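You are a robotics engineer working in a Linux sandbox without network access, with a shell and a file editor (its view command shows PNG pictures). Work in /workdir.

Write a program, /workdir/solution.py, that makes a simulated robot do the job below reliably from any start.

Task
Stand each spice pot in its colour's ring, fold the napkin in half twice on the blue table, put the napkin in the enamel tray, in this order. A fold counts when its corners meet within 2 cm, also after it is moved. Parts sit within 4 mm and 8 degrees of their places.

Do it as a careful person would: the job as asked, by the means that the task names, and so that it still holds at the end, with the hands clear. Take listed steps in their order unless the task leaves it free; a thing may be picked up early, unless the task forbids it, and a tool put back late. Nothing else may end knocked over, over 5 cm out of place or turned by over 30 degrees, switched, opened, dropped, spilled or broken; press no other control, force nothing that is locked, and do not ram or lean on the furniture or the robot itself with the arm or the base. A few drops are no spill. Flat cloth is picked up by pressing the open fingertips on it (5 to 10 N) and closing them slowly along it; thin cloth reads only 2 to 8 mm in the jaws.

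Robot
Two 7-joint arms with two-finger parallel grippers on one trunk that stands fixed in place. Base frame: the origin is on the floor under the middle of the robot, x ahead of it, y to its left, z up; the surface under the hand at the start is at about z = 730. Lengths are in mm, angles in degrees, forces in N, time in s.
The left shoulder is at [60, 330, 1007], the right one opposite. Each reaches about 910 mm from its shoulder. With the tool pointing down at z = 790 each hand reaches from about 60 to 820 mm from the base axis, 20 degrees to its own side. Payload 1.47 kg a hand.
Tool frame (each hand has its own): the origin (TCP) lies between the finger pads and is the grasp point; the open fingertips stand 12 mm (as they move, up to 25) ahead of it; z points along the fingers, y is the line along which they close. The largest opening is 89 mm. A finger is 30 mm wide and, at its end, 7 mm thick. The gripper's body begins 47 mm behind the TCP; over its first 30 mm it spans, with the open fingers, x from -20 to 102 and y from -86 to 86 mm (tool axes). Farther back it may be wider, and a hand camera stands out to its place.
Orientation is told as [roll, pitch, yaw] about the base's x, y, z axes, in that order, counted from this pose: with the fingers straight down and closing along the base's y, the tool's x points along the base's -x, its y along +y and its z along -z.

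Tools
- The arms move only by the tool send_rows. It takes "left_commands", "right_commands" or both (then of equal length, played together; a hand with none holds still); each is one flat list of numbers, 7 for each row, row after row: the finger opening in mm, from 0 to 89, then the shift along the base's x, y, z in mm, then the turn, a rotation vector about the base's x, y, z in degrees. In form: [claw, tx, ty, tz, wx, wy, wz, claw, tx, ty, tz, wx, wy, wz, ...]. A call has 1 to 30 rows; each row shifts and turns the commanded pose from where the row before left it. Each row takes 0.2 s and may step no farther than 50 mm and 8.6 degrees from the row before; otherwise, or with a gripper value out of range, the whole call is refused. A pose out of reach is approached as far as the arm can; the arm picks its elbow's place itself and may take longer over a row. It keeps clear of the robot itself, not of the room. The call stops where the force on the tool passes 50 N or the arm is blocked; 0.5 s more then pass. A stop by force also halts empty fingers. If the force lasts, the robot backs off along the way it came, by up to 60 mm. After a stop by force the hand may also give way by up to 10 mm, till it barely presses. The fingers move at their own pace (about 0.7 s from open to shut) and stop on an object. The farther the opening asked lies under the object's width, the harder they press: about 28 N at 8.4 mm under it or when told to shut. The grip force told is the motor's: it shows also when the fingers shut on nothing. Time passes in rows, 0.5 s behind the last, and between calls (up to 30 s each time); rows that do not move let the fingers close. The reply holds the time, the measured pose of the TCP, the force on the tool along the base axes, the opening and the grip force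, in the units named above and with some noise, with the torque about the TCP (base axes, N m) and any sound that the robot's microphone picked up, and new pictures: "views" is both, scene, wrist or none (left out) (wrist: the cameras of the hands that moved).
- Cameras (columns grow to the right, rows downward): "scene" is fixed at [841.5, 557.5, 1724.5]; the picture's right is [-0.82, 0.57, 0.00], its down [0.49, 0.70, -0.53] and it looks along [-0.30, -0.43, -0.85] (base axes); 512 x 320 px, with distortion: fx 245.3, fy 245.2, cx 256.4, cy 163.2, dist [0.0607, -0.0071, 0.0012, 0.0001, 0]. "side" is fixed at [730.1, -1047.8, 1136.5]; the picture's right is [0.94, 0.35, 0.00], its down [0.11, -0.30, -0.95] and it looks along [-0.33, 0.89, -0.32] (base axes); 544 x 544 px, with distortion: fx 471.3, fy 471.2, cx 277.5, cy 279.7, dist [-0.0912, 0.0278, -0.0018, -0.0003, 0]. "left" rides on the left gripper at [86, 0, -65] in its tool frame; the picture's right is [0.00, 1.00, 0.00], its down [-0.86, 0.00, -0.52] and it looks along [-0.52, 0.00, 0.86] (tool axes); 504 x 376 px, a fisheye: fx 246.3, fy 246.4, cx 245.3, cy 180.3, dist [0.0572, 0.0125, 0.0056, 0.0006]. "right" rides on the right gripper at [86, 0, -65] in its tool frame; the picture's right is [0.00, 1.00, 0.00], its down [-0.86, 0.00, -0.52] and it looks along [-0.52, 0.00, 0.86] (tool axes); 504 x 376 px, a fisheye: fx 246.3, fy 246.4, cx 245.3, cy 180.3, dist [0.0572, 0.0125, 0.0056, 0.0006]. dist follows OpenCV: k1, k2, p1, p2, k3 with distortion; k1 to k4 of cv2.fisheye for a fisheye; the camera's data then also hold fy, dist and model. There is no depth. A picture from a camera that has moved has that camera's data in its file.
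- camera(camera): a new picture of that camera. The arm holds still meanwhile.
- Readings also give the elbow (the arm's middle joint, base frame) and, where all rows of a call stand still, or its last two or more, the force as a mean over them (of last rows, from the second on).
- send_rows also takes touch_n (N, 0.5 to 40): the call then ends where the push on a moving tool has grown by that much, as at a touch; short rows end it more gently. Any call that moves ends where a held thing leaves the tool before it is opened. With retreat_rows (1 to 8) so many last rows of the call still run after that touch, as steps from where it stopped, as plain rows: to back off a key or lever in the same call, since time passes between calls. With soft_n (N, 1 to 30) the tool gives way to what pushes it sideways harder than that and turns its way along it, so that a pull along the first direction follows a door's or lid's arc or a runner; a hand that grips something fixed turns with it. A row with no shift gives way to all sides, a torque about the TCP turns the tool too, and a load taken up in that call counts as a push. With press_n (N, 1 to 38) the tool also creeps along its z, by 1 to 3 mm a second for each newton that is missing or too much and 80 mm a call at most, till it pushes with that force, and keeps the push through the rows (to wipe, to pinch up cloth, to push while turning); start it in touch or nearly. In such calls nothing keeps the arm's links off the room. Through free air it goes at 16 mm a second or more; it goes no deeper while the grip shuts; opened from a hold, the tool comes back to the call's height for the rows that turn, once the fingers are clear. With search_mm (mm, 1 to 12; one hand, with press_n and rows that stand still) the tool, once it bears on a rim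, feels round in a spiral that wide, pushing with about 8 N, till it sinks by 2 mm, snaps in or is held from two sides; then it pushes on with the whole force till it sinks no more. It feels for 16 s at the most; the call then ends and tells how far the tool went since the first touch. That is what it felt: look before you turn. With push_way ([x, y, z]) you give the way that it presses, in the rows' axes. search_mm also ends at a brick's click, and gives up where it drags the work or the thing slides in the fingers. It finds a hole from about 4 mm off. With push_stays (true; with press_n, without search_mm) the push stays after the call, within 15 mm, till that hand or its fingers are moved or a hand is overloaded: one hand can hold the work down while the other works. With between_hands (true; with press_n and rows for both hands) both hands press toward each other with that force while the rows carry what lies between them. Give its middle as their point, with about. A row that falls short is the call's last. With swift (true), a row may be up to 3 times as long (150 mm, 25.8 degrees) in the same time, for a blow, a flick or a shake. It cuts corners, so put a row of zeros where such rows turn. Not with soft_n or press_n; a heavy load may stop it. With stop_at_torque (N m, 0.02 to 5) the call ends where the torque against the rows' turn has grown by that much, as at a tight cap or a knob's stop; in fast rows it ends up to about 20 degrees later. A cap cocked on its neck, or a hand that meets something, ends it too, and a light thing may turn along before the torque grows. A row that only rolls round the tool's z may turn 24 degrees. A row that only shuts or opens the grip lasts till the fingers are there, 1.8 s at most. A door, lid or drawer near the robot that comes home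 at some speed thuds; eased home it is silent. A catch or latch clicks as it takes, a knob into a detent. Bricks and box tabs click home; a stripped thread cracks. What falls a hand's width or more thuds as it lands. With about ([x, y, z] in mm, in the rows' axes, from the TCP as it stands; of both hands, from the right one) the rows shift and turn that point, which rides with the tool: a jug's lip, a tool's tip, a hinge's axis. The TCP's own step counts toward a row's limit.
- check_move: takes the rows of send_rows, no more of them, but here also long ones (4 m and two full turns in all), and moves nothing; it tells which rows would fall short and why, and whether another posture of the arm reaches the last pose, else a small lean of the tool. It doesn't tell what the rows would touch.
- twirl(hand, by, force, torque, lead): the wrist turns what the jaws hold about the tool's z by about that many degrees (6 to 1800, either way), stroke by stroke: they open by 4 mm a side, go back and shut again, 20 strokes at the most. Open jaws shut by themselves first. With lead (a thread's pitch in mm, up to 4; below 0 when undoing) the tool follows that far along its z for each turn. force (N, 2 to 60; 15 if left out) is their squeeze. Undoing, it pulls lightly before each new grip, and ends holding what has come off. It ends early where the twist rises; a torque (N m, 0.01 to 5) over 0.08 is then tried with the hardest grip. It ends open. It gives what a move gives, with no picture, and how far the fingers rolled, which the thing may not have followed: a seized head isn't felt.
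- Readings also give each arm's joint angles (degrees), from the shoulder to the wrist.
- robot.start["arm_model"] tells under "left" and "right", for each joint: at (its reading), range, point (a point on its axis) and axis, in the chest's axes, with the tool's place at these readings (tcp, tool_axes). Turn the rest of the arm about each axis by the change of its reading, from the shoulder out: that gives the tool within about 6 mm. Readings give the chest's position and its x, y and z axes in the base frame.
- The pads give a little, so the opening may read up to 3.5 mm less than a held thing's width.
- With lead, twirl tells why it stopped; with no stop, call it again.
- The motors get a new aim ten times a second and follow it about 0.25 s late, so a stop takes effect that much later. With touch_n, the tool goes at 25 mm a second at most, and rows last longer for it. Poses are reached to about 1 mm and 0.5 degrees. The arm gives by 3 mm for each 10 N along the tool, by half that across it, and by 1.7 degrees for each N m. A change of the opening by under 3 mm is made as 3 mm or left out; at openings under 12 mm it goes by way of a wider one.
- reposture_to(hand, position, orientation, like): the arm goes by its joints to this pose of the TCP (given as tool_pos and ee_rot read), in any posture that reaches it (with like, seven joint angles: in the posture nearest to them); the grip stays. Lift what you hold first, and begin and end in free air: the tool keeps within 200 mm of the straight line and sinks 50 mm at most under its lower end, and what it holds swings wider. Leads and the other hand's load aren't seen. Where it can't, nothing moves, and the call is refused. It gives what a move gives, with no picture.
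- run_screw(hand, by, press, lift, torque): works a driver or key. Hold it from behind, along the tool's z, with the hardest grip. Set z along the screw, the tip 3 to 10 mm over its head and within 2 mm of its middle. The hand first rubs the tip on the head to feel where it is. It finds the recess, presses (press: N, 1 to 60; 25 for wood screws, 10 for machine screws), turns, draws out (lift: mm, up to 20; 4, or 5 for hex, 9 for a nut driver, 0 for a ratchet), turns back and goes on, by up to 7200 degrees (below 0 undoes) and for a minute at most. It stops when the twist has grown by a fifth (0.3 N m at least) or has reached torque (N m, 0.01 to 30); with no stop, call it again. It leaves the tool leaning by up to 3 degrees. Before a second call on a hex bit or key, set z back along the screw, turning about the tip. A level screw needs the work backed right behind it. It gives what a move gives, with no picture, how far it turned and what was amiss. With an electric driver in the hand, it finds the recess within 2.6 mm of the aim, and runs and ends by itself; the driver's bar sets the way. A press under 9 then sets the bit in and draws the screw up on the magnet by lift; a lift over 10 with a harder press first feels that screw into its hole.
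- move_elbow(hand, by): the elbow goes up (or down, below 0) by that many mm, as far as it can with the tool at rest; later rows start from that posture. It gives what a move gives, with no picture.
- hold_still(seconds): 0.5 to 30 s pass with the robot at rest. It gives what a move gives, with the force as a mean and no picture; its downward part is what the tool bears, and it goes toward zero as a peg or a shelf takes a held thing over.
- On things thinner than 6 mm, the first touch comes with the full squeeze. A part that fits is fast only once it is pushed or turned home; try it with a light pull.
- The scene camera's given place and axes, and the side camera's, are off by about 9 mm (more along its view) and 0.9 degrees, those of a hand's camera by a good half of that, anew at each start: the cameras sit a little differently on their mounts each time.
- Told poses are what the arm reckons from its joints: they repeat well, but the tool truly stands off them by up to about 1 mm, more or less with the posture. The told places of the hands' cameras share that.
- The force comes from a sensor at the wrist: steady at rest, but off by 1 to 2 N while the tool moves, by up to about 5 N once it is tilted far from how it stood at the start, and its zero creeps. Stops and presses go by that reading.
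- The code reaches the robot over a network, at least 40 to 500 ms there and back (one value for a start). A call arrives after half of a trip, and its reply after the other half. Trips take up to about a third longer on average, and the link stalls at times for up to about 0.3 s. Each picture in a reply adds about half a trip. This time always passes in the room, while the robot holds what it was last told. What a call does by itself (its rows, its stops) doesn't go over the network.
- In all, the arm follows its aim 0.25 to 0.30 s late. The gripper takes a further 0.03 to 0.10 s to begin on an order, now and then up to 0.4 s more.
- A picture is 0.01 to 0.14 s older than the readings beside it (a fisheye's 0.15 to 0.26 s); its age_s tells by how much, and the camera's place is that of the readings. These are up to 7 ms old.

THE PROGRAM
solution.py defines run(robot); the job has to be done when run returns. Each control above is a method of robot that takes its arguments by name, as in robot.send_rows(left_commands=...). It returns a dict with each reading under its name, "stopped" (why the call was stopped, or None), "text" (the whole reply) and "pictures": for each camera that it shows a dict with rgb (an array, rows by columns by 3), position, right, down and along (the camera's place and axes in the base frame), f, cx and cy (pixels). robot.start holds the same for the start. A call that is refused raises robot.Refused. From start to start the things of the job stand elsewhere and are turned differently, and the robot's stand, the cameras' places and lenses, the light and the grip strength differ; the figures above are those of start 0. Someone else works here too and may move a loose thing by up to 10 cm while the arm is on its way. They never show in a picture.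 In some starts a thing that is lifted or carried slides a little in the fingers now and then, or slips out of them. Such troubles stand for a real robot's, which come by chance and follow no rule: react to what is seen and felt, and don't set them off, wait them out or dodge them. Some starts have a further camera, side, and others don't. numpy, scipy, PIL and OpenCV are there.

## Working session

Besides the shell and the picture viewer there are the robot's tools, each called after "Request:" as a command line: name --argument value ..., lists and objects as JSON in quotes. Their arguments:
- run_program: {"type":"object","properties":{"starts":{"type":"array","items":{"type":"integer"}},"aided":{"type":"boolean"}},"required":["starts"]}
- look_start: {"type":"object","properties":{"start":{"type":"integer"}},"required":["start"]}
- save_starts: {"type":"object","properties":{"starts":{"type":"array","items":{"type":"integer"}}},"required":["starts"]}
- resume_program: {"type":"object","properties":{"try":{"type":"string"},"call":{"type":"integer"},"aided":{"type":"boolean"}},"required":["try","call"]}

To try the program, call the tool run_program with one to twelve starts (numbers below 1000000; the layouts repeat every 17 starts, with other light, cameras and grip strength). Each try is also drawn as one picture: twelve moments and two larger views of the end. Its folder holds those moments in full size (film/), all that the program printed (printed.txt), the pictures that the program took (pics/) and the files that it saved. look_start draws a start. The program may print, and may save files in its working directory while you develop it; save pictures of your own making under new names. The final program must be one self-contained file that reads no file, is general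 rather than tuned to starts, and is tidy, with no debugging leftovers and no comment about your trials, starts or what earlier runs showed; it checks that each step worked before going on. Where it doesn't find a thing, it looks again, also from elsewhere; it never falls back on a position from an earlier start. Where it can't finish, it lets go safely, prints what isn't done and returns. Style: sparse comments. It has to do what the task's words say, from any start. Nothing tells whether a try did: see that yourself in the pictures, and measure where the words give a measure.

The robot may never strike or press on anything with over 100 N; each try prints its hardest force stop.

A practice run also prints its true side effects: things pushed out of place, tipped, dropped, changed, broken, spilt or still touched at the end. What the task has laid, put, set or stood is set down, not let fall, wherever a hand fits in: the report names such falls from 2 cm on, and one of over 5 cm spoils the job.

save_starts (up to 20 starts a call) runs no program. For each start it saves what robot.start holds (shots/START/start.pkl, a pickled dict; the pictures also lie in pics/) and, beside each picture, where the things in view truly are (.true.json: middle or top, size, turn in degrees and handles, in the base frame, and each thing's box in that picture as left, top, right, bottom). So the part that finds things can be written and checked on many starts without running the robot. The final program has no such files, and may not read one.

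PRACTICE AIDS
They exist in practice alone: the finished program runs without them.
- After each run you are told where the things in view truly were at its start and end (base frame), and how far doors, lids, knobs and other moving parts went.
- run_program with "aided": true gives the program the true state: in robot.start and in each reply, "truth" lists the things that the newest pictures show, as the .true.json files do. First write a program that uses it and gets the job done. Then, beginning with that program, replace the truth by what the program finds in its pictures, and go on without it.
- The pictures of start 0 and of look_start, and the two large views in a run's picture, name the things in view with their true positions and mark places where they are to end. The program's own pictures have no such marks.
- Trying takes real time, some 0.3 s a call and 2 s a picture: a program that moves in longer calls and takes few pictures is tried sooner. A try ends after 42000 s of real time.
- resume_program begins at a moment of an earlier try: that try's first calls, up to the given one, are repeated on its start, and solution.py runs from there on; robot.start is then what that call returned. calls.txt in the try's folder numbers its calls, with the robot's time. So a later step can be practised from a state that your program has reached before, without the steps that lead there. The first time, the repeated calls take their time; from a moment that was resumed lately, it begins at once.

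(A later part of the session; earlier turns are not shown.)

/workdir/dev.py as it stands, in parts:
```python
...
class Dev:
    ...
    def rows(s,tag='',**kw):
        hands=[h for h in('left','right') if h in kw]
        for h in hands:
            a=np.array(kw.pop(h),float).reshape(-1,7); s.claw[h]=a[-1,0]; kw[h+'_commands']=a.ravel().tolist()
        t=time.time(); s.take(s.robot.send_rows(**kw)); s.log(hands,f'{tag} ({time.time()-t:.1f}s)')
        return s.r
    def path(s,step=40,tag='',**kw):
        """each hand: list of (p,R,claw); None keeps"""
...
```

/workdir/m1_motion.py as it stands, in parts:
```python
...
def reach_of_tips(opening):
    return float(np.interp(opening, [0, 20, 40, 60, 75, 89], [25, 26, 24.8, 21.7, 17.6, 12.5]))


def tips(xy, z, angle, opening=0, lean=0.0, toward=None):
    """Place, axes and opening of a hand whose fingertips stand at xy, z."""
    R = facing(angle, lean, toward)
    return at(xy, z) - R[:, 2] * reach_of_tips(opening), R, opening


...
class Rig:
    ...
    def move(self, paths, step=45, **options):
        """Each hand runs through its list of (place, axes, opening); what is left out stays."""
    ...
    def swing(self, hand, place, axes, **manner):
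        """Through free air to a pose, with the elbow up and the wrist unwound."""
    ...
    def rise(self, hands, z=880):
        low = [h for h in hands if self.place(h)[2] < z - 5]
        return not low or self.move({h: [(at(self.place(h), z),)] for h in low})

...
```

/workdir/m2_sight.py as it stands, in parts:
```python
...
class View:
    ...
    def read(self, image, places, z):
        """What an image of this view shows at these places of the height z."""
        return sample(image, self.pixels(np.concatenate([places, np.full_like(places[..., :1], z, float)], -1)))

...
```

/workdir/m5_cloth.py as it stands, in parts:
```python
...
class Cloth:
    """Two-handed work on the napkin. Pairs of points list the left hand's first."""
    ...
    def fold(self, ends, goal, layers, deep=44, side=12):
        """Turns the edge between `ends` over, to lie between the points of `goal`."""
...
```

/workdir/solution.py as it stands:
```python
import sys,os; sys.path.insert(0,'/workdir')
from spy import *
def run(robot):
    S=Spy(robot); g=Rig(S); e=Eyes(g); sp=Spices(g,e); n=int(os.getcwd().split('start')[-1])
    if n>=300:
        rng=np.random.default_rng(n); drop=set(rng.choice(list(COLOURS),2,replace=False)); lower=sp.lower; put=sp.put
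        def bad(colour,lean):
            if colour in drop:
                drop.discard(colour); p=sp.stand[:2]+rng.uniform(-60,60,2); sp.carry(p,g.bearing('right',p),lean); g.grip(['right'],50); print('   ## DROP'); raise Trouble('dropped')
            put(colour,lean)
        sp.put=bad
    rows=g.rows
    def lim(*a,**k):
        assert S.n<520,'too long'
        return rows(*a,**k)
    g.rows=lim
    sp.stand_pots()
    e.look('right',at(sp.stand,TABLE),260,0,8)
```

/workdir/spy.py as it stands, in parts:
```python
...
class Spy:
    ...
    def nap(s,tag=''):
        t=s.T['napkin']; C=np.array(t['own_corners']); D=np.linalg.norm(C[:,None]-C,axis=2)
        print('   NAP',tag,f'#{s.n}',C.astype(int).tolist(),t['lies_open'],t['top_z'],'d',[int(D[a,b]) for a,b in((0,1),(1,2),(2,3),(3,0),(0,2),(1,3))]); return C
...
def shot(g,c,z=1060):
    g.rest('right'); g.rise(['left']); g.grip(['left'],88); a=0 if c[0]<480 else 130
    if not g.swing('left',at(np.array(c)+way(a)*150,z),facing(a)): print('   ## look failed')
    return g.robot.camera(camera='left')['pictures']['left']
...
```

View /workdir/v/m.png

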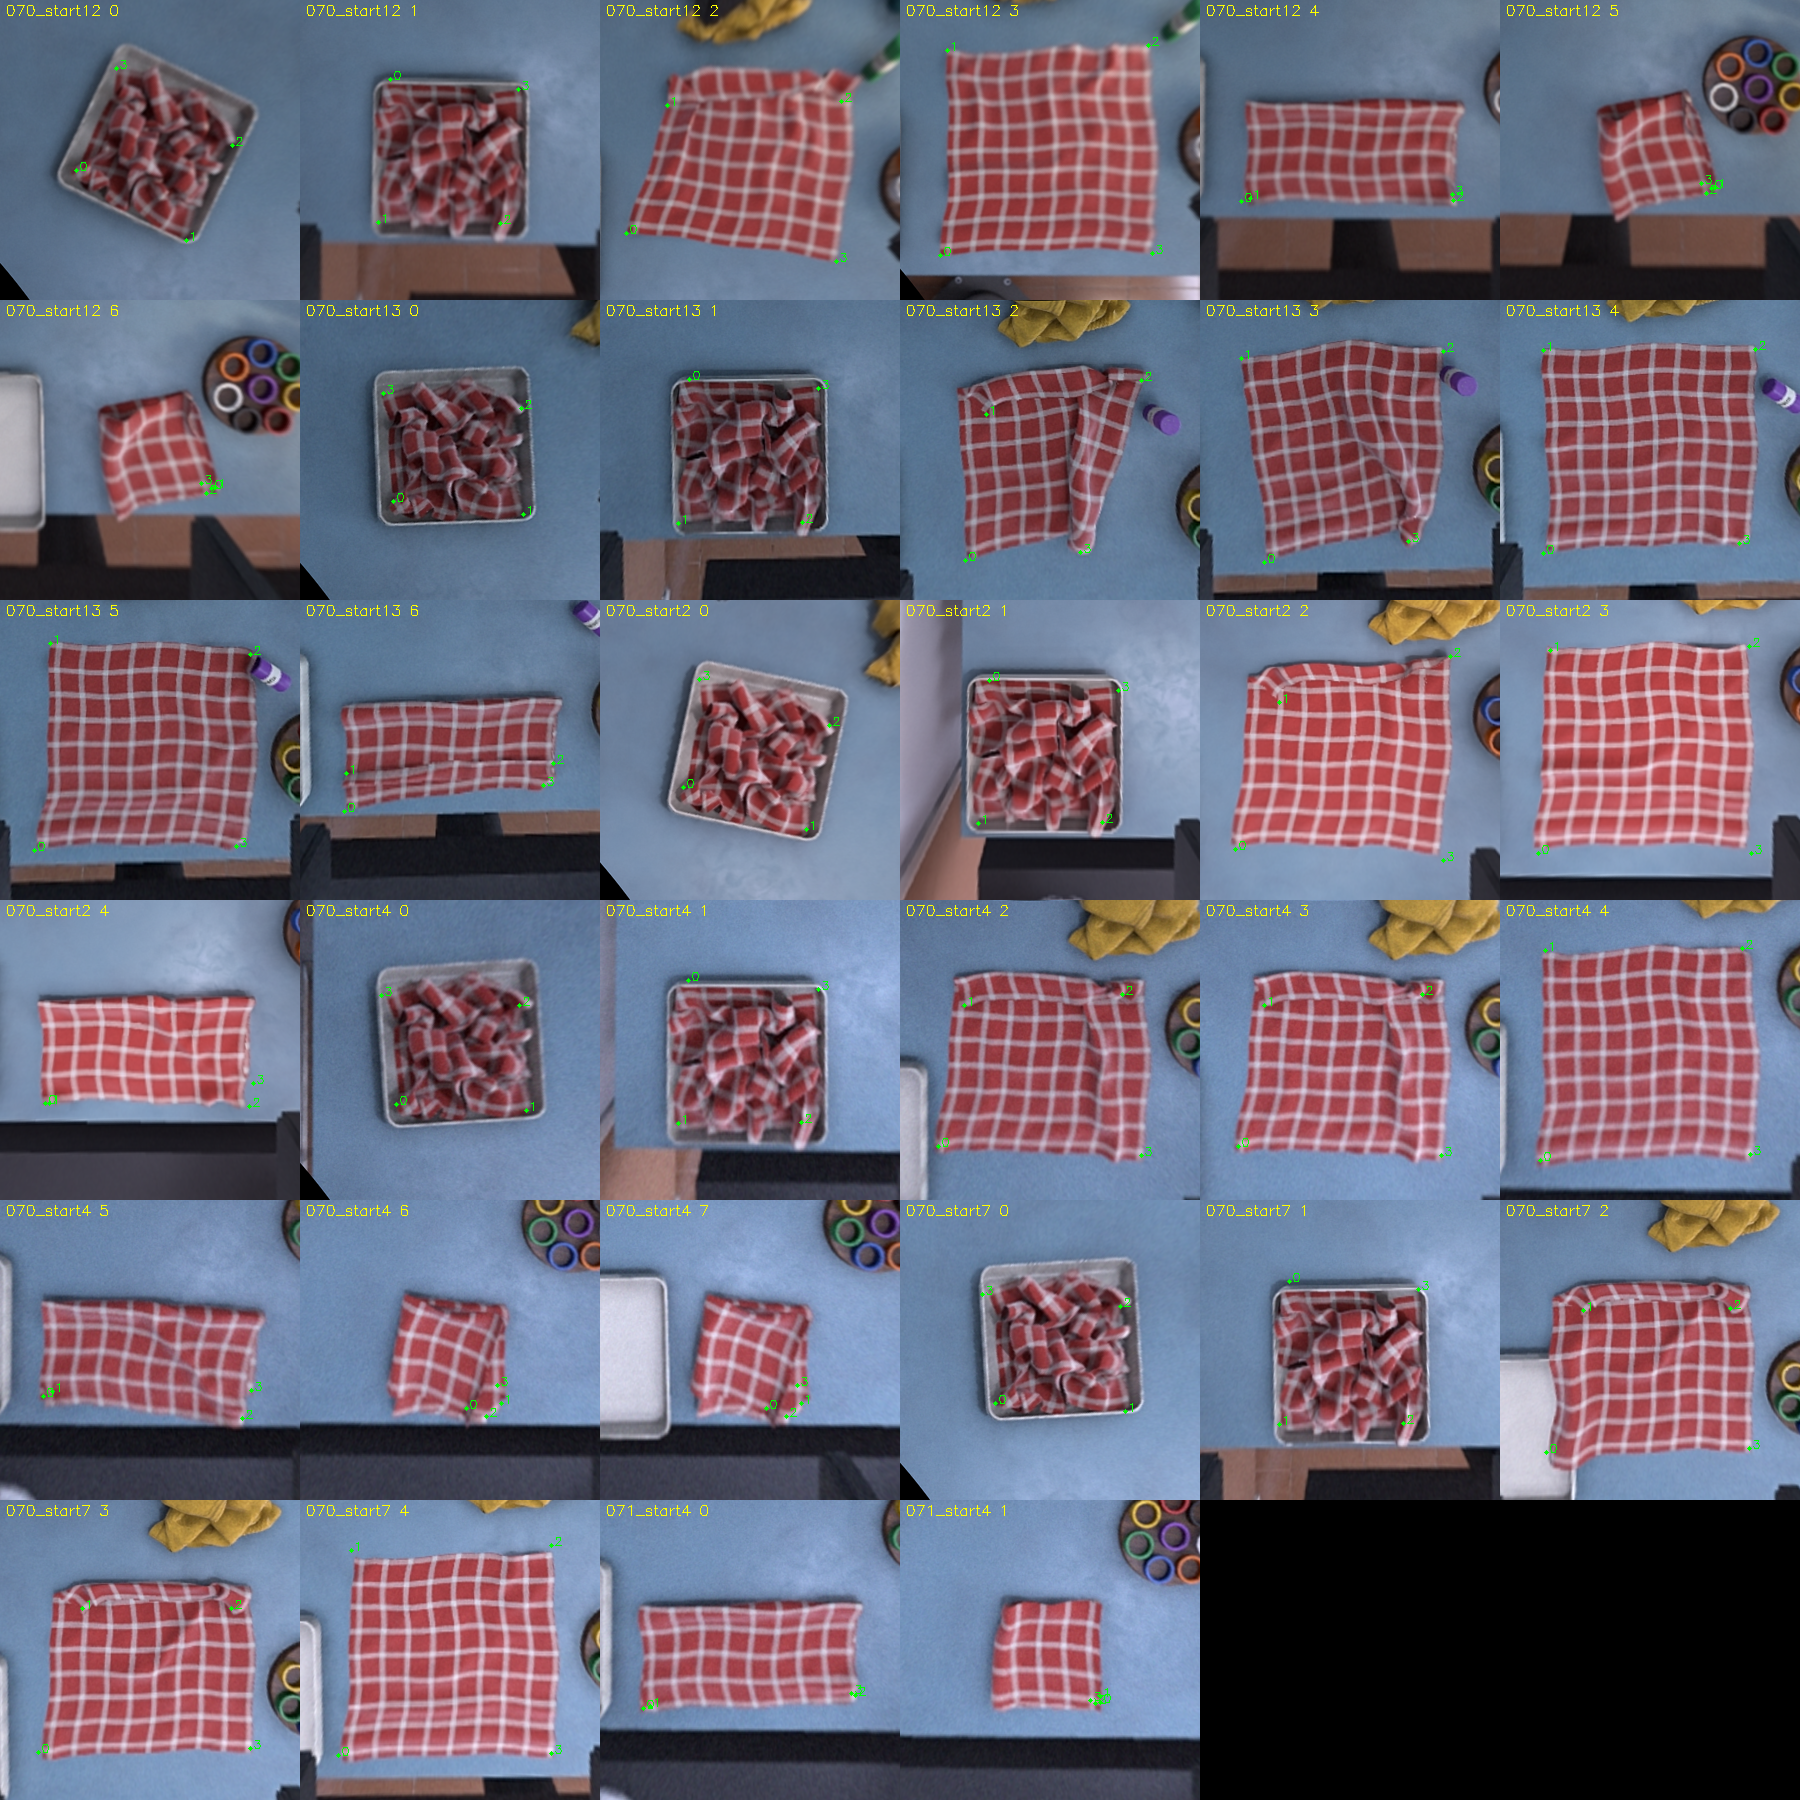

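```bash
cd /workdir && grep -n "^def \|    def " dv_old.py dv.py | cut -c1-170; for n in 035 037 039 041 043 045 047 051 053 055 057 059 061 063 065 067; do d=$(ls -d runs/${n}_* | head -1); echo "== $d"; grep -v "^import\|^from\|^def run" $d/solution.py | cut -c1-230 | head -6; done
```

```text
dv_old.py:7:    def __init__(s,robot,path='log.txt'):
dv_old.py:9:    def take(s,r):
dv_old.py:11:    def __getattr__(s,name):
dv_old.py:13:        def call(**kw):
dv_old.py:26:    def nap(s,tag=''):
dv_old.py:29:def both(g,c,zs,w,phi=90,claw=None,**kw):
dv_old.py:33:def half(g): return norm(g.place('left')-g.place('right'))/2
dv_old.py:34:def stretch(g,n=25,f=1.5):
dv_old.py:37:def pinch(g,G,c=36,z=731,force=7,rate=6.,above=50,last=12,look=False):
dv_old.py:44:def look(g,h,c,a=0,z=1040):
dv_old.py:46:def let_go(g,U,c=40,lift=60):
dv_old.py:49:def table(S):
dv_old.py:51:def tray(S):
dv_old.py:53:def slide(g,c,a,path):
dv_old.py:54:    def pose(c,a,z): return at(c-116.5*across(way(a)),z),facing(a+180)
dv_old.py:60:def unpinch(g,U,c=36,force=5,rate=6.,lift=60):
dv_old.py:67:def place2(g,G,z=860):
dv_old.py:69:def away(g,h='right'):
dv_old.py:71:def tpose(c,a,z): return at(np.array(c)-116.5*across(way(a)),z),facing(a+180)
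dv_old.py:72:def take_tray(g,c,a):
dv_old.py:76:def drop_tray(g):
dv_old.py:78:def held(g,hs=HANDS):
dv_old.py:80:def from_tray(S,g):
dv_old.py:100:def tpose(c,a,z): return at(np.array(c)-116.5*way(a),z),facing(a+90)
dv_old.py:101:def pinch(g,G,c=36,z=731,force=7,rate=6.,above=50,look=False):
dv_old.py:106:def from_tray(S,g):
dv_old.py:121:def two(g,path,w,claw=None,phi=90,**kw):
dv_old.py:124:def unpinch(g,U,c=36,force=5,rate=6.,lift=60,z=731):
dv_old.py:130:def shot(S,g,c=None,h='left'):
dv_old.py:134:def pinch(g,G,c=40,z=731,force=7,rate=6.,above=50,look=False,lean=3,drift=0):
dv_old.py:144:def pin(g,h,p,a,f=8):
dv_old.py:147:def stroke(g,h,p,q,a,f=2,step=8,first=False):
dv_old.py:153:def pin(g,h,p,a,f=8,c=24):
dv_old.py:156:def stroke(g,h,p,q,a,f=2,step=8,first=False,c=24):
dv_old.py:165:def corner_grips(L,R,inn,side=12,deep=30):
dv_old.py:171:def level(g,path,w,phi=90,claw=None,**kw):
dv_old.py:173:def stroke(g,h,p,q,a,f=2,step=10,first=False,c=24):
dv_old.py:179:def smooth(S,g,h,m,targets,r0=135):
dv_old.py:185:def hands_to(g,P,zs,**kw):
dv_old.py:187:def lay_fold(S,g,x0,yc,w,low,deep=50,side=12,c=40):
dv_old.py:195:def line(g,path,w,claw=None,**kw):
dv_old.py:198:def crease(g,L,R,c,side=12,force=10):
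dv_old.py:201:def offs(S,pairs):
dv_old.py:203:def cycle(S,g,L,R,inn,d,flip,xn,yc,c=40,deep=28,side=10):
dv_old.py:215:def cam_for(g,h,p,o,spin):
dv_old.py:224:def carry(g,A,path,w,**kw):
dv_old.py:226:    def pose(h,p,z,phi,t):
dv_old.py:229:def cycle(S,g,L,R,inn,flip,xn,yc,c=36,tip=10,ang=45,side=0):
dv_old.py:247:def layout(S): return int(np.argmin([norm(tray(S)[0]-p) for p in LAY]))
dv_old.py:248:def lay(S,g,A,O,w,Lh,d,flip,xn,yc,c=42,drift=1):
dv_old.py:257:def cycle(S,g,L,R,inn,flip,xn,yc,c=40,deep=28,side=10,lat=0.35):
dv_old.py:265:def edge(S,g,i,j,flip,xn,yc,**kw):
dv_old.py:269:def pinch(g,G,c=46,z=731,force=8,rate=6.,above=50,look=False,lean=0,drift=0,last=16):
dv_old.py:278:def held(g,hs=HANDS):
dv_old.py:280:def cycle(S,g,L,R,inn,flip,xn,yc,c=46,deep=31,side=10,lat=0.35):
dv_old.py:288:def crease(g,L,R,c,side=12,force=8):
dv_old.py:291:def offs(S,pairs,phi=90):
dv_old.py:294:def lay_half(S,g,o,phi,d,w,Lh,pairs,z=731,top=735):
dv.py:7:    def __init__(s,robot,path='log.txt'):
dv.py:9:    def take(s,r):
dv.py:11:    def __getattr__(s,name):
dv.py:13:        def call(**kw):
dv.py:26:    def nap(s,tag=''):
dv.py:32:def variant(vs):
dv.py:35:def half(g): return norm(g.place('left')-g.place('right'))/2
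dv.py:36:def stretch(g,n=25,f=1.5):
dv.py:39:def look(g,h,c,a=0,z=1040):
dv.py:41:def table(S):
dv.py:43:def tray(S):
dv.py:45:def layout(S): return int(np.argmin([norm(tray(S)[0]-p) for p in LAY]))
dv.py:46:def place2(g,G,z=860):
dv.py:49:def away(g,h='right'): g.swing(h,[380,SIDE[h]*420,1000],facing(SIDE[h]*90))
dv.py:50:def tpose(c,a,z): return at(np.array(c)-116.5*way(a),z),facing(a+90)
dv.py:51:def take_tray(g,c,a):
dv.py:55:def drop_tray(g):
dv.py:57:def held(g,hs=HANDS):
dv.py:59:def unpinch(g,U,c=36,force=5,rate=6.,lift=60,z=731):
dv.py:65:def shot(S,g,c=None,h='left',z=1060):
dv.py:69:def corner_grips(L,R,inn,side=12,deep=30):
dv.py:74:def carry(g,A,path,w,**kw):
dv.py:76:    def pose(h,p,z,phi,t):
dv.py:79:def lay(S,g,A,O,w,Lh,d,flip,xn,yc,c=42):
dv.py:88:def edge(S,g,i,j,flip,xn,yc,**kw):
dv.py:92:def pinch(g,G,c=46,z=731,force=8,rate=6.,above=50,look=False,lean=0,drift=0,last=16):
dv.py:102:def cycle(S,g,L,R,inn,flip,xn,yc,c=46,deep=31,side=10,lat=0.35):
dv.py:110:def crease(g,L,R,c,side=12,force=8,**kw):
dv.py:113:def offs(S,pairs,phi=90,tag=''):
dv.py:115:def lay_half(S,g,o,phi,d,w,Lh,pairs,z=731,top=735):
dv.py:120:def scoop(g,L,R,n,deep=42,out=14,side=10,force=8,look=True,**kw):
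dv.py:125:def snap(g): g.rows({h:[[g.claw[h],0,0,0,0,0,0]] for h in HANDS},views='wrist')
dv.py:126:def scoop(g,L,R,n,deep=42,out=14,side=10,force=9,step=0.,look=True,z=731,rate=6):
dv.py:129:    def pose(h,k):
dv.py:141:def hands(g,P,steps,phi,**kw):
dv.py:144:def finish(S,g,L,R,n,deep,side,z,tag,pairs,open_to=36,ahead=8):
dv.py:151:def finish(S,g,anchor,hand,e,n,deep,side,z,tag,pairs,open_to=32,ahead=8,w=None,sweep=True):
dv.py:159:def place2(g,G,z=860):
dv.py:164:def arc(g,a,b,phi,w,deep,z=731):
dv.py:168:def place2(g,G,z=860):
== runs/035_start5
def stroke(g,h,p,d,n,f,step):
    a=heading(across(d))
    if abs(wrap(a))>100: a=wrap(a+180)
    g.move({h:[(at(p,780),facing(a),0),(at(p,759),)]})
    g.rows({h:[[0,0,0,0,0,0,0]]*3},press_n=f)
    g.rows({h:[[0,*(d*step),0,0,0,0]]*int(n/step)},press_n=f)
== runs/037_start5
    S=Spy(robot); g=Rig(S); C=S.nap()[:,:2]; c,a=tray(S); u=way(a); v=across(u); xn=210; yc=62
    G={'right':(c+90*u+min((C[2]-c)@v-22,83)*v,heading(u),u*0),'left':(c-79*u+92*v,heading(v),u*0)}
    place2(g,G); pinch(g,G,c=40,z=735); held(g,G)
    m=(g.place('left')+g.place('right'))[:2]/2
    assert two(g,[at(m,840)],half(g)); S.nap(); S.camera(camera='scene')
    assert two(g,[at(m+[-40,-30],1000)],115)
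== runs/039_start5
    S=Spy(robot); g=Rig(S); C=S.nap()[:,:2]; c,a=tray(S); u=way(a); v=across(u); xn=210; yc=62
    G={'right':(c+90*u+min((C[2]-c)@v-28,83)*v,heading(u),u*0),'left':(c-74*u+90*v,heading(v),-u)}
    place2(g,G); pinch(g,G,c=42,z=735,lean=6,look=True); held(g,G)
    m=(g.place('left')+g.place('right'))[:2]/2
    assert two(g,[at(m,840)],half(g)); S.nap()
    assert two(g,[at(m+[-40,-30],1000)],115)
== runs/041_start5
    S=Spy(robot); g=Rig(S); C=S.nap()[:,:2]
    pin(g,'left',[420,150],90)
    stroke(g,'right',[420,-10],[335,-150],-60,first=True); S.nap()
    stroke(g,'right',[480,-10],[600,-130],-120); S.nap()
    g.go('left',g.place('left')+[0,0,60]); away(g,'left')
    pin(g,'right',[420,40],-120)
== runs/043_start5
    S=Spy(robot); g=Rig(S); C=S.nap()[:,:2]; c=40
    G=corner_grips(C[0],C[1],[unit(C[3]-C[0]),unit(C[2]-C[1])]); place2(g,G)
    for f,lean in((7,-2),(7,-1),(7,-.5),(7,0),(7,.5),(7,1),(7,2),(12,-1),(12,0),(12,1)):
        P={}
        for h,(p,a,o) in G.items():
            R=facing(a,lean,heading(-o)); P[h]=(at(p,731+c/2*abs(np.sin(np.radians(lean))))-R[:,2]*reach_of_tips(c),R)
== runs/045_start5
    S=Spy(robot); g=Rig(S); C=S.nap()[:,:2]; xn=210; yc=50
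    G=corner_grips(C[3],C[2],[unit(C[0]-C[3]),unit(C[1]-C[2])])
    place2(g,G); pinch(g,G,c=40,lean=0,force=10); held(g,G); S.nap()
    m=(g.place('left')+g.place('right'))[:2]/2; w=half(g)-5
    assert level(g,[at(m,800),(xn+130,yc,950),(xn+100,yc,1090)],w); w=stretch(g,8); S.nap()
    lay_fold(S,g,xn+110,yc,w,(0,1))
== runs/047_start5
    S=Spy(robot); g=Rig(S); C=S.nap()[:,:2]; xn=210; yc=45
    C=cycle(S,g,C[0],C[1]+[-20,10],[unit(C[3]-C[0]),way(0)],-1,False,xn,yc); shot(S,g)
    C=cycle(S,g,C[3],C[2],[unit(C[0]-C[3]),unit(C[1]-C[2])],1,False,xn,yc); shot(S,g)
== runs/051_start16
    S=Spy(robot); g=Rig(S); S.nap(); prev=40
    for k in (34,28,22,16,10,4,0):
        g.rows({'right':[[k,0,0,reach_of_tips(k)-reach_of_tips(prev),0,0,0]]},press_n=10,views='wrist'); prev=k
        C=np.array(S.T['napkin']['own_corners']); print('##',k,g.gap('right'),g.state['right_gripper_force'],g.force('right'),g.state['right_wrist_torque'],g.place('right'),C[3],C[2],g.state['t'])
    g.go('right',g.place('right')+[0,0,30],views='wrist'); print('##',g.gap('right'))
== runs/053_start16
    S=Spy(robot); g=Rig(S); C=S.nap()[:,:2]; xn=210; yc=45; pairs=[(0,1),(3,2)]
    m,phi=crease(g,(C[0]+C[1])/2,(C[3]+C[2])/2,46); S.nap()
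    w=half(g)-3; assert carry(g,A2,[(m,915,phi,0)],w,step=25); w=stretch(g,8); offs(S,pairs)
    lay_half(S,g,np.array([xn+200,yc]),135,1,w,155,pairs); shot(S,g)
    C=S.nap()[:,:2]; n=way(45); b=C.mean(0); top=(C[0]+C[3])/2; print('   ## mid',b,top,(C[1]+C[2])/2)
    e=unit(C[0]+C[1]-C[2]-C[3]); n=-across(e)
== runs/055_start16
    S=Spy(robot); g=Rig(S); C=S.nap()[:,:2]; pairs=[(0,1),(3,2),(0,3),(1,2)]
    a,b=(C[2]+C[3])/2,(C[0]+C[1])/2; n=unit(b-a); e=way(50); L=norm(b-a)
    G=scoop(g,a+e*166,a,n); S.nap('scooped'); offs(S,pairs,50,'scooped')
    m=(g.place('left')+g.place('right'))[:2]/2; w=half(g); phi=50; mid=a+e*83+n*L/2; r=L/2-34
    path=[(mid-n*r*np.cos(t),733+0.7*r*np.sin(t),phi,0) for t in np.radians([20,50,90,130,155])]+[(mid+n*(r-8),750,phi,0)]
    assert carry(g,A2,path,w,step=25); snap(g); offs(S,pairs,50,'over')
== runs/057_start16
    S=Spy(robot); g=Rig(S); C=S.nap()[:,:2]
    a=C.mean(0); e=way(50); n=way(-40); h='left'
    for tag,p,c,leans in(('table',a+e*150+n*230,60,(-1,0,1)),('four',a+e*154+n*14,60,(0,1,2,3,4,5,6)),('four30',a+e*154+n*8,30,(0,3,6,9))):
        g.swing(h,at(p,830),facing(50))
        for l in leans:
            R=facing(50,l,heading(n)); P=at(p,731+(c/2+7)*abs(np.sin(np.radians(l))))-R[:,2]*reach_of_tips(c)
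== runs/059_start16
    S=Spy(robot); g=Rig(S); C=S.nap()[:,:2]; pairs=[(0,1),(3,2),(0,3),(1,2)]
    deep,out,step=variant([(36,14,3),(50,14,3)])
    e=way(51); n=-way(-39); c,ya=tray(S); offs(S,pairs,50,'start'); a=C.mean(0)-n*170
    G=scoop(g,a+e*160,a-e*4,n,deep=deep,out=out,step=step,side=14); S.nap('scooped'); offs(S,pairs,50,'scooped')
    m=(g.place('left')+g.place('right'))[:2]/2; w=half(g); L=170-deep
    assert carry(g,A2,[(m+n*10,770,51,0),(m+n*60,850,51,0),(m+n*90,900,51,0)],w,step=25); snap(g); offs(S,pairs,51,'hang')
== runs/061_start16
    S=Spy(robot); g=Rig(S); C=S.nap()[:,:2]; pairs=[(0,1),(3,2),(0,3),(1,2)]
    a,b=(C[2]+C[3])/2,(C[0]+C[1])/2; n=unit(b-a); e=way(50); L=norm(b-a); deep=42; side=12
    scoop(g,a+e*166,a,n,deep=deep,out=9,side=side,step=1.8); S.nap('scooped'); offs(S,pairs,50,'scooped')
    m=(g.place('left')+g.place('right'))[:2]/2; w=half(g); phi=50; P=lambda s:a+e*83+n*s
    assert carry(g,A2,[(P(48),750,phi,0),(P(75),785,phi,0),(P(130),820,phi,0),(P(200),820,phi,0),(P(255),785,phi,0)],w,step=20); snap(g); offs(S,pairs,50,'over')
    C=S.nap('over')[:,:2]; b=(C[0]+C[1])/2
== runs/063_start16
def sw(g,h,p,R,q7):
    q=g.arm[h].posture(p,R); q[6]=q7
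    rot=Rotation.from_matrix(R@DOWN).as_euler('xyz',degrees=True)
    try: g.state=g.robot.reposture_to(hand=h,position=list(map(float,p)),orientation=rot.tolist(),like=q.tolist())
    except g.robot.Refused: print('## refused',h)
    S=Spy(robot); g=Rig(S)
== runs/065_start16
    S=Spy(robot); g=Rig(S); C=S.nap()[:,:2]; pairs=[(0,3),(1,3),(2,3)]
    deep,side,step,flip=variant([(56,16,3,1),(46,14,3,1),(56,16,3,0)])
    c,a=tray(S); take_tray(g,c,a); T=np.array([335,190.])
    g.go('left',*tpose(T,a,768),step=25); drop_tray(g)
    K=np.array([C[:,0].min(),C[:,1].mean()]); n=np.array([1.,0]); e=across(n)
    scoop(g,K+e*168,K,n,deep=deep,out=10,side=side,step=step); S.nap('scooped'); offs(S,pairs,90,'scooped')
== runs/067_start16
    S=Spy(robot); g=Rig(S); S.camera(camera='scene'); C=S.nap()[:,:2]; pairs=[(0,3),(1,3),(2,3)]
    mode,deep,side=variant([('drag',40,14),('hang',40,14)])
    T=np.array([335,192.]); n=np.array([0,-1.]); e=np.array([1.,0]); M=np.array([238,44.])
    scoop(g,M+e*168,M,n,deep=deep,out=10,side=side,step=2.5); S.nap('scooped'); offs(S,pairs,0,'scooped')
    w=half(g); m=(g.place('left')+g.place('right'))[:2]/2; Lh=170-deep; P=lambda y:np.array([T[0],y])
    if mode=='drag':
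```

```bash
cd /workdir && sed -n '60,140p' runs/070_start0/log.txt | cut -c1-210
```

```text
55 send  6s t119  |l [303 280 758] y-90 F[0 0 0] gap1.9 g27 |r [303 -39 757] y90 F[-1  0  2] gap1.9 g28
56 send press_n=8 7s t120  |l [305 280 756] y-90 F[0 0 3] gap1.9 g28 |r [303 -38 756] y90 F[-1 -1  7] gap1.9 g28
57 send press_n=8 9s t123  |l [285 287 755] y-90 F[ 1 -2  7] gap42.6 g1 |r [284 -43 755] y90 F[1 2 5] gap42.6 g1
58 send  4s t124  |l [282 288 821] y-90 F[0 0 0] gap42.2 g0 |r [282 -46 823] y90 F[0 0 0] gap42.6 g0
59 send  1s t125  |r [282 -46 879] y90 F[ 0  0 -1] gap42.6 g0
60 repo  2s t127  |r [ 330 -400 1000] y90 F[0 0 0] gap42.6 g0 q[-15 -40   1 146   0  74  75] e-290
61 send  1s t128  |l [282 288 880] y-90 F[0 0 0] gap42.2 g0
62 send  1s t130  |l [282 288 880] y-90 F[0 0 0] gap88.5 g0
63 repo  2s t132  |l [ 571  120 1060] y180 F[0 0 0] gap88.5 g0 q[20 15  3 83 -1 82 23] e285
64 camera {'camera': 'left'}
   NAP cycle2 #64 [[250, 296, 731], [578, 270, 731], [580, -49, 737], [247, -45, 731]] 0.97 740.0 d [329, 319, 333, 341, 477, 456]
65 repo  2s t135  |l [557 287 895] y-90 F[0 0 0] gap88.5 g0 q[  8  10  -4 117   1  53  95] e318
66 repo  2s t138  |r [559 -66 895] y90 F[0 0 0] gap42.6 g0 q[ 28  22   0 101   0  58 118] e-256
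67 send  2s t139  |l [557 256 866] y-90 F[0 0 0] gap23.9 g0 |r [559 -34 867] y90 F[0 0 0] gap24.3 g0
      W [[250, 296, 731], [578, 270, 731], [580, -49, 737], [247, -45, 731]]
68 send  3s t141  |l [557 256 761] y-90 F[0 0 0] gap23.9 g0 |r [558 -35 761] y90 F[0 0 0] gap24.3 g0
      W [[250, 296, 731], [579, 270, 731], [581, -49, 736], [247, -45, 731]]
69 send press_n=12 8s t142  |l [559 255 757] y-90 F[-2  1 12] gap24.3 g1 |r [561 -34 756] y90 F[-2 -2 12] gap24.7 g1
      W [[250, 296, 731], [582, 269, 730], [584, -47, 730], [247, -45, 731]]
70 send press_n=12 20s t146  |l [560 277 756] y-90 F[ 0 -4 12] gap24.3 g1 |r [561 -34 756] y90 F[-2  1 13] gap24.3 g0
      W [[247, 298, 731], [583, 291, 730], [584, -47, 730], [251, -40, 731]]
71 send  6s t148  |l [557 281 839] y-90 F[0 0 0] gap23.9 g0 |r [559 -36 837] y90 F[0 0 0] gap24.3 g0
      W [[247, 298, 731], [585, 288, 731], [585, -47, 732], [251, -40, 731]]
   NAP ironed #71 [[247, 298, 731], [585, 288, 731], [585, -47, 732], [251, -40, 731]] 1.0 736.0 d [338, 335, 334, 338, 482, 468]
72 send  2s t150  |l [557 281 879] y-90 F[0 0 0] gap23.9 g0 |r [558 -36 878] y90 F[0 0 0] gap24.3 g0
      W [[247, 298, 731], [585, 288, 731], [585, -47, 732], [251, -40, 731]]
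73 send  2s t152  |l [569 276 863] y-90 F[0 0 0] gap55.1 g0 |r [568 -35 864] y90 F[0 0 0] gap55.1 g0
      W [[247, 298, 731], [585, 288, 731], [585, -47, 732], [251, -40, 731]]
74 send  3s t154  |l [568 276 757] y-90 F[0 0 0] gap55.1 g0 |r [569 -34 757] y90 F[ 0  0 -1] gap55.1 g0
      W [[247, 298, 731], [585, 288, 731], [585, -47, 732], [251, -40, 731]]
75 send press_n=9 6s t155  |l [569 276 753] y-90 F[-2  0 10] gap55.9 g3 |r [570 -34 753] y90 F[-2  0  8] gap55.9 g2
      W [[247, 298, 731], [586, 287, 731], [585, -48, 732], [251, -40, 731]]
76 send press_n=9 15s t158  |l [548 276 756] y-90 F[2 0 9] gap6.1 g4 |r [548 -34 756] y90 F[2 0 8] gap6.5 g5
      W [[253, 302, 731], [550, 285, 731], [551, -42, 730], [252, -39, 731]]
77 send  8s t159  |l [506 278 803] y-90 F[0 0 0] gap1.9 g28 |r [506 -34 801] y90 F[0 0 0] gap1.9 g28
      W [[253, 302, 731], [506, 278, 777], [506, -42, 775], [252, -39, 731]]
78 send touch_n=2 8s t161 stopped in row 4 (right hand): the force on the tool changed |l [505 284 803] y-90 F[0 0 0] gap1.9 g28 |r [506 -40 801] y90 F[0 0 0] gap1.9 g28
      W [[253, 302, 731], [506, 284, 777], [506, -48, 775], [252, -38, 731]]
79 send  17s t164  |l [299 290 785] y-89 F[0 0 0] gap1.9 g28 |r [303 -32 785] y91 F[0 0 0] gap1.9 g28
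      W [[253, 302, 731], [299, 290, 759], [303, -39, 759], [251, -38, 731]]
80 send  8s t165  |l [278 290 761] y-89 F[0 0 0] gap1.9 g28 |r [280 -32 761] y90 F[0 0 0] gap1.9 g27
      W [[248, 302, 731], [278, 290, 735], [280, -39, 735], [248, -37, 731]]
81 send  6s t167  |l [262 290 761] y-89 F[0 0 0] gap29.6 g0 |r [266 -31 762] y91 F[0 0 0] gap30.4 g0
      W [[248, 302, 731], [253, 287, 746], [267, -37, 752], [248, -37, 732]]
82 send  7s t170  |l [219 289 832] y-90 F[0 0 0] gap29.6 g0 |r [218 -33 832] y91 F[ 0  0 -1] gap30.4 g0
      W [[248, 302, 731], [248, 286, 742], [249, -43, 739], [248, -37, 731]]
83 send  1s t170  |r [218 -34 880] y91 F[0 0 0] gap30.4 g0
84 repo  2s t173  |r [ 329 -401 1000] y90 F[0 0 0] gap30.4 g0 q[-15 -40   0 146   0  74  75] e-291
85 send  1s t174  |l [218 289 880] y-90 F[0 0 0] gap29.6 g0
86 send  1s t176  |l [218 289 880] y-90 F[0 0 0] gap87.8 g0
87 repo  2s t178  |l [ 485  120 1060] y-180 F[0 0 0] gap87.8 g0 q[ 28  -1  -1 103   0  78  26] e309
88 camera {'camera': 'left'}
   NAP fold1 #88 [[248, 302, 731], [248, 286, 742], [249, -43, 739], [248, -37, 731]] 0.52 748.0 d [19, 329, 10, 339, 345, 323]
   ## offs fold1 #88 [[0, -16, 11], [1, -6, 8]] max 345
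89 repo  2s t180  |l [480  80 895] y180 F[0 0 0] gap87.8 g0 q[-10  11  43 119 -10  53  38] e312
90 repo  4s t185  |r [262 -70 895] y-0 F[0 0 0] gap30.4 g0 q[  53  -22   -1  151   -1   51 -127] e-380
91 send  2s t188  |l [400  51 883] y180 F[0 0 0] gap87.8 g0 |r [263  50 895] y0 F[0 0 0] gap30.4 g0
      W [[248, 302, 731], [248, 286, 742], [249, -43, 739], [248, -37, 731]]
92 send  2s t190  |l [399 273 866] y-180 F[0 0 0] gap24.3 g0 |r [262 272 865] y0 F[-1  0  0] gap24.3 g0
      W [[248, 302, 731], [248, 286, 742], [249, -43, 739], [248, -37, 731]]
93 send  3s t191  |l [399 273 762] y-180 F[0 0 0] gap24.3 g0 |r [263 274 763] y0 F[0 0 0] gap24.3 g0
      W [[249, 302, 731], [246, 287, 738], [249, -43, 739], [248, -37, 731]]
94 send press_n=12 12s t193  |l [402 273 757] y-180 F[-2  1 12] gap24.3 g1 |r [264 276 757] y0 F[-1 -2 13] gap24.7 g1
      W [[249, 304, 730], [245, 289, 731], [249, -43, 739], [248, -37, 731]]
95 send press_n=12 22s t197  |l [402 273 757] y-180 F[-2  1 12] gap24.3 g0 |r [264 276 757] y0 F[-1 -2 13] gap24.7 g1
      W [[249, 304, 730], [245, 289, 731], [249, -43, 739], [248, -37, 731]]
96 send  7s t199  |l [400 273 843] y-180 F[0 0 0] gap23.9 g0 |r [263 274 837] y0 F[ 0  0 -1] gap24.3 g0
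      W [[248, 301, 731], [247, 286, 739], [249, -43, 739], [248, -37, 731]]
   NAP ironed #96 [[248, 301, 731], [247, 286, 739], [249, -43, 739], [248, -37, 731]] 0.52 748.0 d [17, 329, 10, 338, 344, 323]
97 send  1s t200  |l [400 273 880] y-180 F[0 0 0] gap23.9 g0 |r [262 274 881] y0 F[0 0 0] gap24.3 g0
      W [[248, 301, 731], [247, 286, 739], [249, -43, 739], [248, -37, 731]]
98 send  2s t202  |l [402 272 862] y-180 F[0 0 0] gap54.7 g0 |r [260 273 862] y0 F[ 0  0 -1] gap55.1 g0
      W [[248, 301, 731], [247, 286, 739], [249, -43, 739], [248, -37, 731]]
99 send  6s t204  |l [400 273 757] y180 F[0 0 0] gap54.7 g0 |r [260 273 759] y0 F[0 0 0] gap55.1 g0
      W [[248, 301, 731], [247, 286, 740], [249, -43, 739], [248, -37, 731]]
100 send press_n=9 12s t206  |l [401 272 752] y-180 F[-2  1  9] gap55.9 g2 |r [260 275 753] y0 F[-1 -1  9] gap55.5 g1
      W [[249, 302, 730], [247, 289, 735], [249, -43, 739], [248, -37, 731]]
101 send press_n=9 21s t209  |l [402 249 756] y-180 F[-1  2 10] gap4.6 g17 |r [261 253 756] y0 F[0 2 9] gap4.2 g11
      W [[250, 253, 731], [255, 252, 761], [252, -38, 739], [250, -32, 731]]
102 send  11s t210  |l [400 214 806] y180 F[0 0 0] gap4.6 g17 |r [259 210 801] y-0 F[ 0  0 -1] gap2.7 g8
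      W [[248, 210, 776], [253, 209, 806], [253, -48, 738], [252, -42, 731]]
```

```bash
cd /workdir && cp solution.py pots_driver.py && cat > solution.py <<'E'
import sys; sys.path.insert(0,'/workdir')
from spy import *
def run(robot):
    S=Spy(robot); g=Rig(S); cl=Cloth(g); S.camera(camera='scene'); C=S.nap()[:,:2]; P=[(1,0),(2,3)]
    def cs(tag): S.camera(camera='scene'); print('   ##',tag,np.array(S.T['napkin']['own_corners']).astype(int).tolist())
    h='left'
    for f,d in ((2,(0,12)),(5,(10,0)),(10,(-10,0)),(1,(0,-12))):
        C=np.array(S.T['napkin']['own_corners'])[:,:2]; s=C[1]+[24,-20]
        g.rise([h]); g.swing(h,*tips(s,840,-90)[:2]); g.move({h:[tips(s,z,-90,24) for z in (780,745)]})
        g.rows({h:[[24,*STILL]]*10},press_n=f); cs(f'pressed {f}')
        g.rows({h:[[24,*(np.array(d)/6),0,0,0,0]]*6+[[24,*STILL]]},press_n=f); cs(f'moved {d}')
        g.rows({h:[[24,0,0,dz,0,0,0] for dz in (10,30,30)]}); cs('lifted')
    for f,off in ((3,45),(8,45)):
        C=np.array(S.T['napkin']['own_corners'])[:,:2]; s=C[1]+[off,-20]
        g.rise([h]); g.swing(h,*tips(s,840,-90)[:2]); g.move({h:[tips(s,z,-90,46) for z in (780,745)]})
        g.rows({h:[[46,*STILL]]*8},press_n=f)
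        ws=[46,40,34,28,22,16]
        g.rows({h:[[b,0,0,reach_of_tips(b)-reach_of_tips(a),0,0,0] for a,b in zip(ws,ws[1:])]+[[0,*STILL]]*8},press_n=f); cs(f'pinched {f}')
        g.rows({h:[[0,0,0,10,0,0,0]]*5},views='wrist'); cs('lifted')
        g.rows({h:[[0,0,0,-10,0,0,0]]*5}); ws=[0,12,18,24,30,36,42,46]
        g.rows({h:[[b,0,0,reach_of_tips(b)-reach_of_tips(a),0,0,0] for a,b in zip(ws,ws[1:])]},press_n=8); g.rows({h:[[46,0,0,dz,0,0,0] for dz in (10,30,30)]}); cs('undone')
    shot(g,[335,120])
E
echo
```

```text
(no output)
```

Request:
resume_program --try "070_start0" --call 88 --aided true

```text
refused: try: one of 080_start205, 080_start207, 080_start203, 080_start201, 081_start203, 081_start201, 081_start301, 081_start306, 081_start305, 081_start304, 081_start302, 081_start303
```

```bash
cd /workdir && python3 - <<'E'
src=open('full_aided.py').read().split('\n')
i=[k for k,l in enumerate(src) if "cl.fold([C[1],C[2]]" in l][0]
exp=open('solution.py').read().split('\n')[4:]
open('exp1.py','w').write('\n'.join(src[:i+1]+exp))
E
cp exp1.py solution.py; tail -22 solution.py | cut -c1-160
```

```text
        w=cl.lay(end,d,294); cl.smooth_edge(end,d,w); C=see(f'cycle{k+2}',[near+170,yc])
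        if S.T['napkin']['lies_open']>=.96 and min(norm(C[q]-C[q-1]) for q in range(4))>315: break
    e=unit(C[0]-C[3]); S.watch=True; cl.iron([C[1],C[2]],across(e),[e*((C[0]-C[1])@e+2),e*((C[3]-C[2])@e-2)],2); C=S.nap('ironed')[:,:2]
    cl.fold([C[1],C[2]],[C[0],C[3]],1); S.watch=False; C=see('fold1',[near+85,yc]); S.offs([(1,0),(2,3)],'fold1')
    def cs(tag): S.camera(camera='scene'); print('   ##',tag,np.array(S.T['napkin']['own_corners']).astype(int).tolist())
    h='left'
    for f,d in ((2,(0,12)),(5,(10,0)),(10,(-10,0)),(1,(0,-12))):
        C=np.array(S.T['napkin']['own_corners'])[:,:2]; s=C[1]+[24,-20]
        g.rise([h]); g.swing(h,*tips(s,840,-90)[:2]); g.move({h:[tips(s,z,-90,24) for z in (780,745)]})
        g.rows({h:[[24,*STILL]]*10},press_n=f); cs(f'pressed {f}')
        g.rows({h:[[24,*(np.array(d)/6),0,0,0,0]]*6+[[24,*STILL]]},press_n=f); cs(f'moved {d}')
        g.rows({h:[[24,0,0,dz,0,0,0] for dz in (10,30,30)]}); cs('lifted')
    for f,off in ((3,45),(8,45)):
        C=np.array(S.T['napkin']['own_corners'])[:,:2]; s=C[1]+[off,-20]
        g.rise([h]); g.swing(h,*tips(s,840,-90)[:2]); g.move({h:[tips(s,z,-90,46) for z in (780,745)]})
        g.rows({h:[[46,*STILL]]*8},press_n=f)
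        ws=[46,40,34,28,22,16]
        g.rows({h:[[b,0,0,reach_of_tips(b)-reach_of_tips(a),0,0,0] for a,b in zip(ws,ws[1:])]+[[0,*STILL]]*8},press_n=f); cs(f'pinched {f}')
        g.rows({h:[[0,0,0,10,0,0,0]]*5},views='wrist'); cs('lifted')
        g.rows({h:[[0,0,0,-10,0,0,0]]*5}); ws=[0,12,18,24,30,36,42,46]
        g.rows({h:[[b,0,0,reach_of_tips(b)-reach_of_tips(a),0,0,0] for a,b in zip(ws,ws[1:])]},press_n=8); g.rows({h:[[46,0,0,dz,0,0,0] for dz in (10,30,30)]});
    shot(g,[335,120])
```

Request:
run_program --starts '[0,4]' --aided true

```text
start 0: the program crashed; ended at 48 s after 20 calls; force stops 0; side effects: napkin is still touched; picture: runs/082_start0/film.png
truly, at the start (base frame, mm): spice stand middle [447.0, -171.0, 743.0], turned -123.0 degrees; salt pot middle [770.0, -473.0, 758.0], turned 158.0 degrees; pepper pot middle [609.0, -325.0, 758.0], turned -73.0 degrees; chilli pot middle [518.0, -535.0, 758.0], turned -17.0 degrees; turmeric pot middle [613.0, -380.0, 758.0], turned -84.0 degrees; coriander pot middle [519.0, -387.0, 758.0], turned -47.0 degrees; cumin pot middle [634.0, -497.0, 758.0], turned -143.0 degrees; ginger pot middle [623.0, -446.0, 758.0], turned 89.0 degrees; cloves pot middle [365.0, -483.0, 758.0], turned 134.0 degrees; napkin middle [670.0, 318.0, 749.0], its own corners [[560.0, 372.0, 735.0], [618.0, 172.0, 735.0], [775.0, 237.0, 735.0], [717.0, 450.0, 735.0]], 39% lying open; blue table top [640.0, -5.0, 730.0], turned -90.0 degrees; linen tray top [673.0, 318.0, 734.0], turned -67.0 degrees; yellow t-shirt middle [730.0, 3.0, 763.0], its own corners (two of the hem, then the upper outer ends) [[677.0, -76.0, 732.0], [657.0, 99.0, 735.0], [725.0, 70.0, 731.0], [733.0, -19.0, 731.0]],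 the middle of its top edge [747.0, 67.0, 732.0], 18% lying open; enamel tray middle [673.0, 318.0, 742.0], turned -67.0 degrees
truly, at the end (base frame, mm): spice stand middle [447.0, -171.0, 743.0], turned -123.0 degrees; salt pot middle [770.0, -473.0, 758.0], turned 158.0 degrees; pepper pot middle [609.0, -325.0, 758.0], turned -73.0 degrees; chilli pot middle [518.0, -535.0, 758.0], turned -17.0 degrees; turmeric pot middle [613.0, -380.0, 758.0], turned -84.0 degrees; coriander pot middle [519.0, -387.0, 758.0], turned -47.0 degrees; cumin pot middle [634.0, -497.0, 758.0], turned -143.0 degrees; ginger pot middle [623.0, -446.0, 758.0], turned 89.0 degrees; cloves pot middle [365.0, -483.0, 758.0], turned 134.0 degrees; napkin middle [352.0, 381.0, 747.0], its own corners [[463.0, 480.0, 735.0], [250.0, 496.0, 735.0], [243.0, 284.0, 735.0], [449.0, 274.0, 735.0]], 43% lying open; blue table top [640.0, -5.0, 730.0], turned -90.0 degrees; linen tray top [349.0, 385.0, 734.0], turned -180.0 degrees; enamel tray middle [349.0, 385.0, 742.0], turned -180.0 degrees
truly, parts that move: door lever turns from 0 (shut) to 40 (open) degrees: -0 at the start, -0 to -0 on the way, -0 at the end
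Traceback (most recent call last):
  File "solution.py", line 11, in run
    cl.pinch([c+77*u+max((C[1]-c)@v+14,-92)*v,c+77*u+min((C[2]-c)@v-14,92)*v],[-u,-u],42,735,lean=3,force=9)
    ~~~~~~~~^^^^^^^^^^^^^^^^^^^^^^^^^^^^^^^^^^^^^^^^^^^^^^^^^^^^^^^^^^^^^^^^^^^^^^^^^^^^^^^^^^^^^^^^^^^^^^^^
  File "lib", line 931, in pinch
  File "lib", line 925, in close
  File "lib", line 71, in need
spy.Trouble: a pinch caught no cloth

start 4: the program crashed; ended at 221 s after 97 calls; force stops 0; side effects: napkin is still touched; picture: runs/082_start4/film.png
truly, at the start (base frame, mm): spice stand middle [520.0, -180.0, 743.0], turned -102.0 degrees; salt pot middle [390.0, -400.0, 758.0], turned -60.0 degrees; pepper pot middle [666.0, -608.0, 758.0], turned 136.0 degrees; chilli pot middle [706.0, -662.0, 758.0], turned -178.0 degrees; turmeric pot middle [277.0, -411.0, 758.0], turned 178.0 degrees; coriander pot middle [477.0, -438.0, 758.0], turned -130.0 degrees; cumin pot middle [597.0, -519.0, 758.0], turned 158.0 degrees; ginger pot middle [571.0, -632.0, 758.0], turned -41.0 degrees; cloves pot middle [288.0, -592.0, 758.0], turned 51.0 degrees; napkin middle [491.0, 373.0, 749.0], its own corners [[404.0, 459.0, 735.0], [394.0, 251.0, 735.0], [563.0, 262.0, 735.0], [578.0, 482.0, 735.0]], 39% lying open; blue table top [640.0, -55.0, 730.0], turned -90.0 degrees; linen tray top [493.0, 372.0, 734.0], turned -86.0 degrees; yellow t-shirt middle [730.0, -47.0, 763.0], its own corners (two of the hem, then the upper outer ends) [[677.0, -126.0, 732.0], [657.0, 49.0, 735.0], [725.0, 20.0, 731.0], [733.0, -69.0, 731.0]], the middle of its top edge [747.0, 17.0, 732.0], 18% lying open; folded teal t-shirt middle [778.0, -362.0, 761.0], turned -89.0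 degrees; folded teal t-shirt middle [789.0, -369.0, 740.0], turned -91.0 degrees; enamel tray middle [493.0, 372.0, 742.0], turned -86.0 degrees
truly, at the end (base frame, mm): spice stand middle [520.0, -180.0, 743.0], turned -102.0 degrees; salt pot middle [390.0, -400.0, 758.0], turned -60.0 degrees; pepper pot middle [666.0, -608.0, 758.0], turned 136.0 degrees; chilli pot middle [706.0, -662.0, 758.0], turned -178.0 degrees; turmeric pot middle [277.0, -411.0, 758.0], turned 178.0 degrees; coriander pot middle [477.0, -438.0, 758.0], turned -130.0 degrees; cumin pot middle [597.0, -519.0, 758.0], turned 158.0 degrees; ginger pot middle [571.0, -632.0, 758.0], turned -41.0 degrees; cloves pot middle [288.0, -592.0, 758.0], turned 51.0 degrees; napkin middle [443.0, 112.0, 736.0], its own corners [[279.0, 296.0, 731.0], [614.0, 258.0, 740.0], [529.0, -44.0, 777.0], [280.0, -44.0, 731.0]], 90% lying open; blue table top [640.0, -55.0, 730.0], turned -90.0 degrees; linen tray top [350.0, 432.0, 734.0], turned -180.0 degrees; yellow t-shirt middle [730.0, -47.0, 763.0], its own corners (two of the hem, then the upper outer ends) [[677.0, -126.0, 732.0], [657.0, 50.0, 735.0], [725.0, 20.0, 731.0], [733.0, -69.0, 731.0]], the middle of its top edge [747.0, 17.0, 732.0], 18% lying open; enamel tray middle [350.0, 432.0, 742.0], turned -180.0 degrees; folded teal t-shirt middle [778.0, -362.0, 761.0], turned -89.0 degrees; folded teal t-shirt middle [789.0, -369.0, 740.0], turned -91.0 degrees
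truly, parts that move: door lever turns from 0 (shut) to 40 (open) degrees: -0 at the start, -0 to -0 on the way, -0 at the end
Traceback (most recent call last):
  File "solution.py", line 25, in run
    cl.fold([C[1],C[2]],[C[0],C[3]],1); S.watch=False; C=see('fold1',[near+85,yc]); S.offs([(1,0),(2,3)],'fold1')
    ~~~~~~~^^^^^^^^^^^^^^^^^^^^^^^^^^^
  File "lib", line 1013, in fold
  File "lib", line 956, in carry
  File "lib", line 71, in need
spy.Trouble: the napkin slipped from the fingers
```

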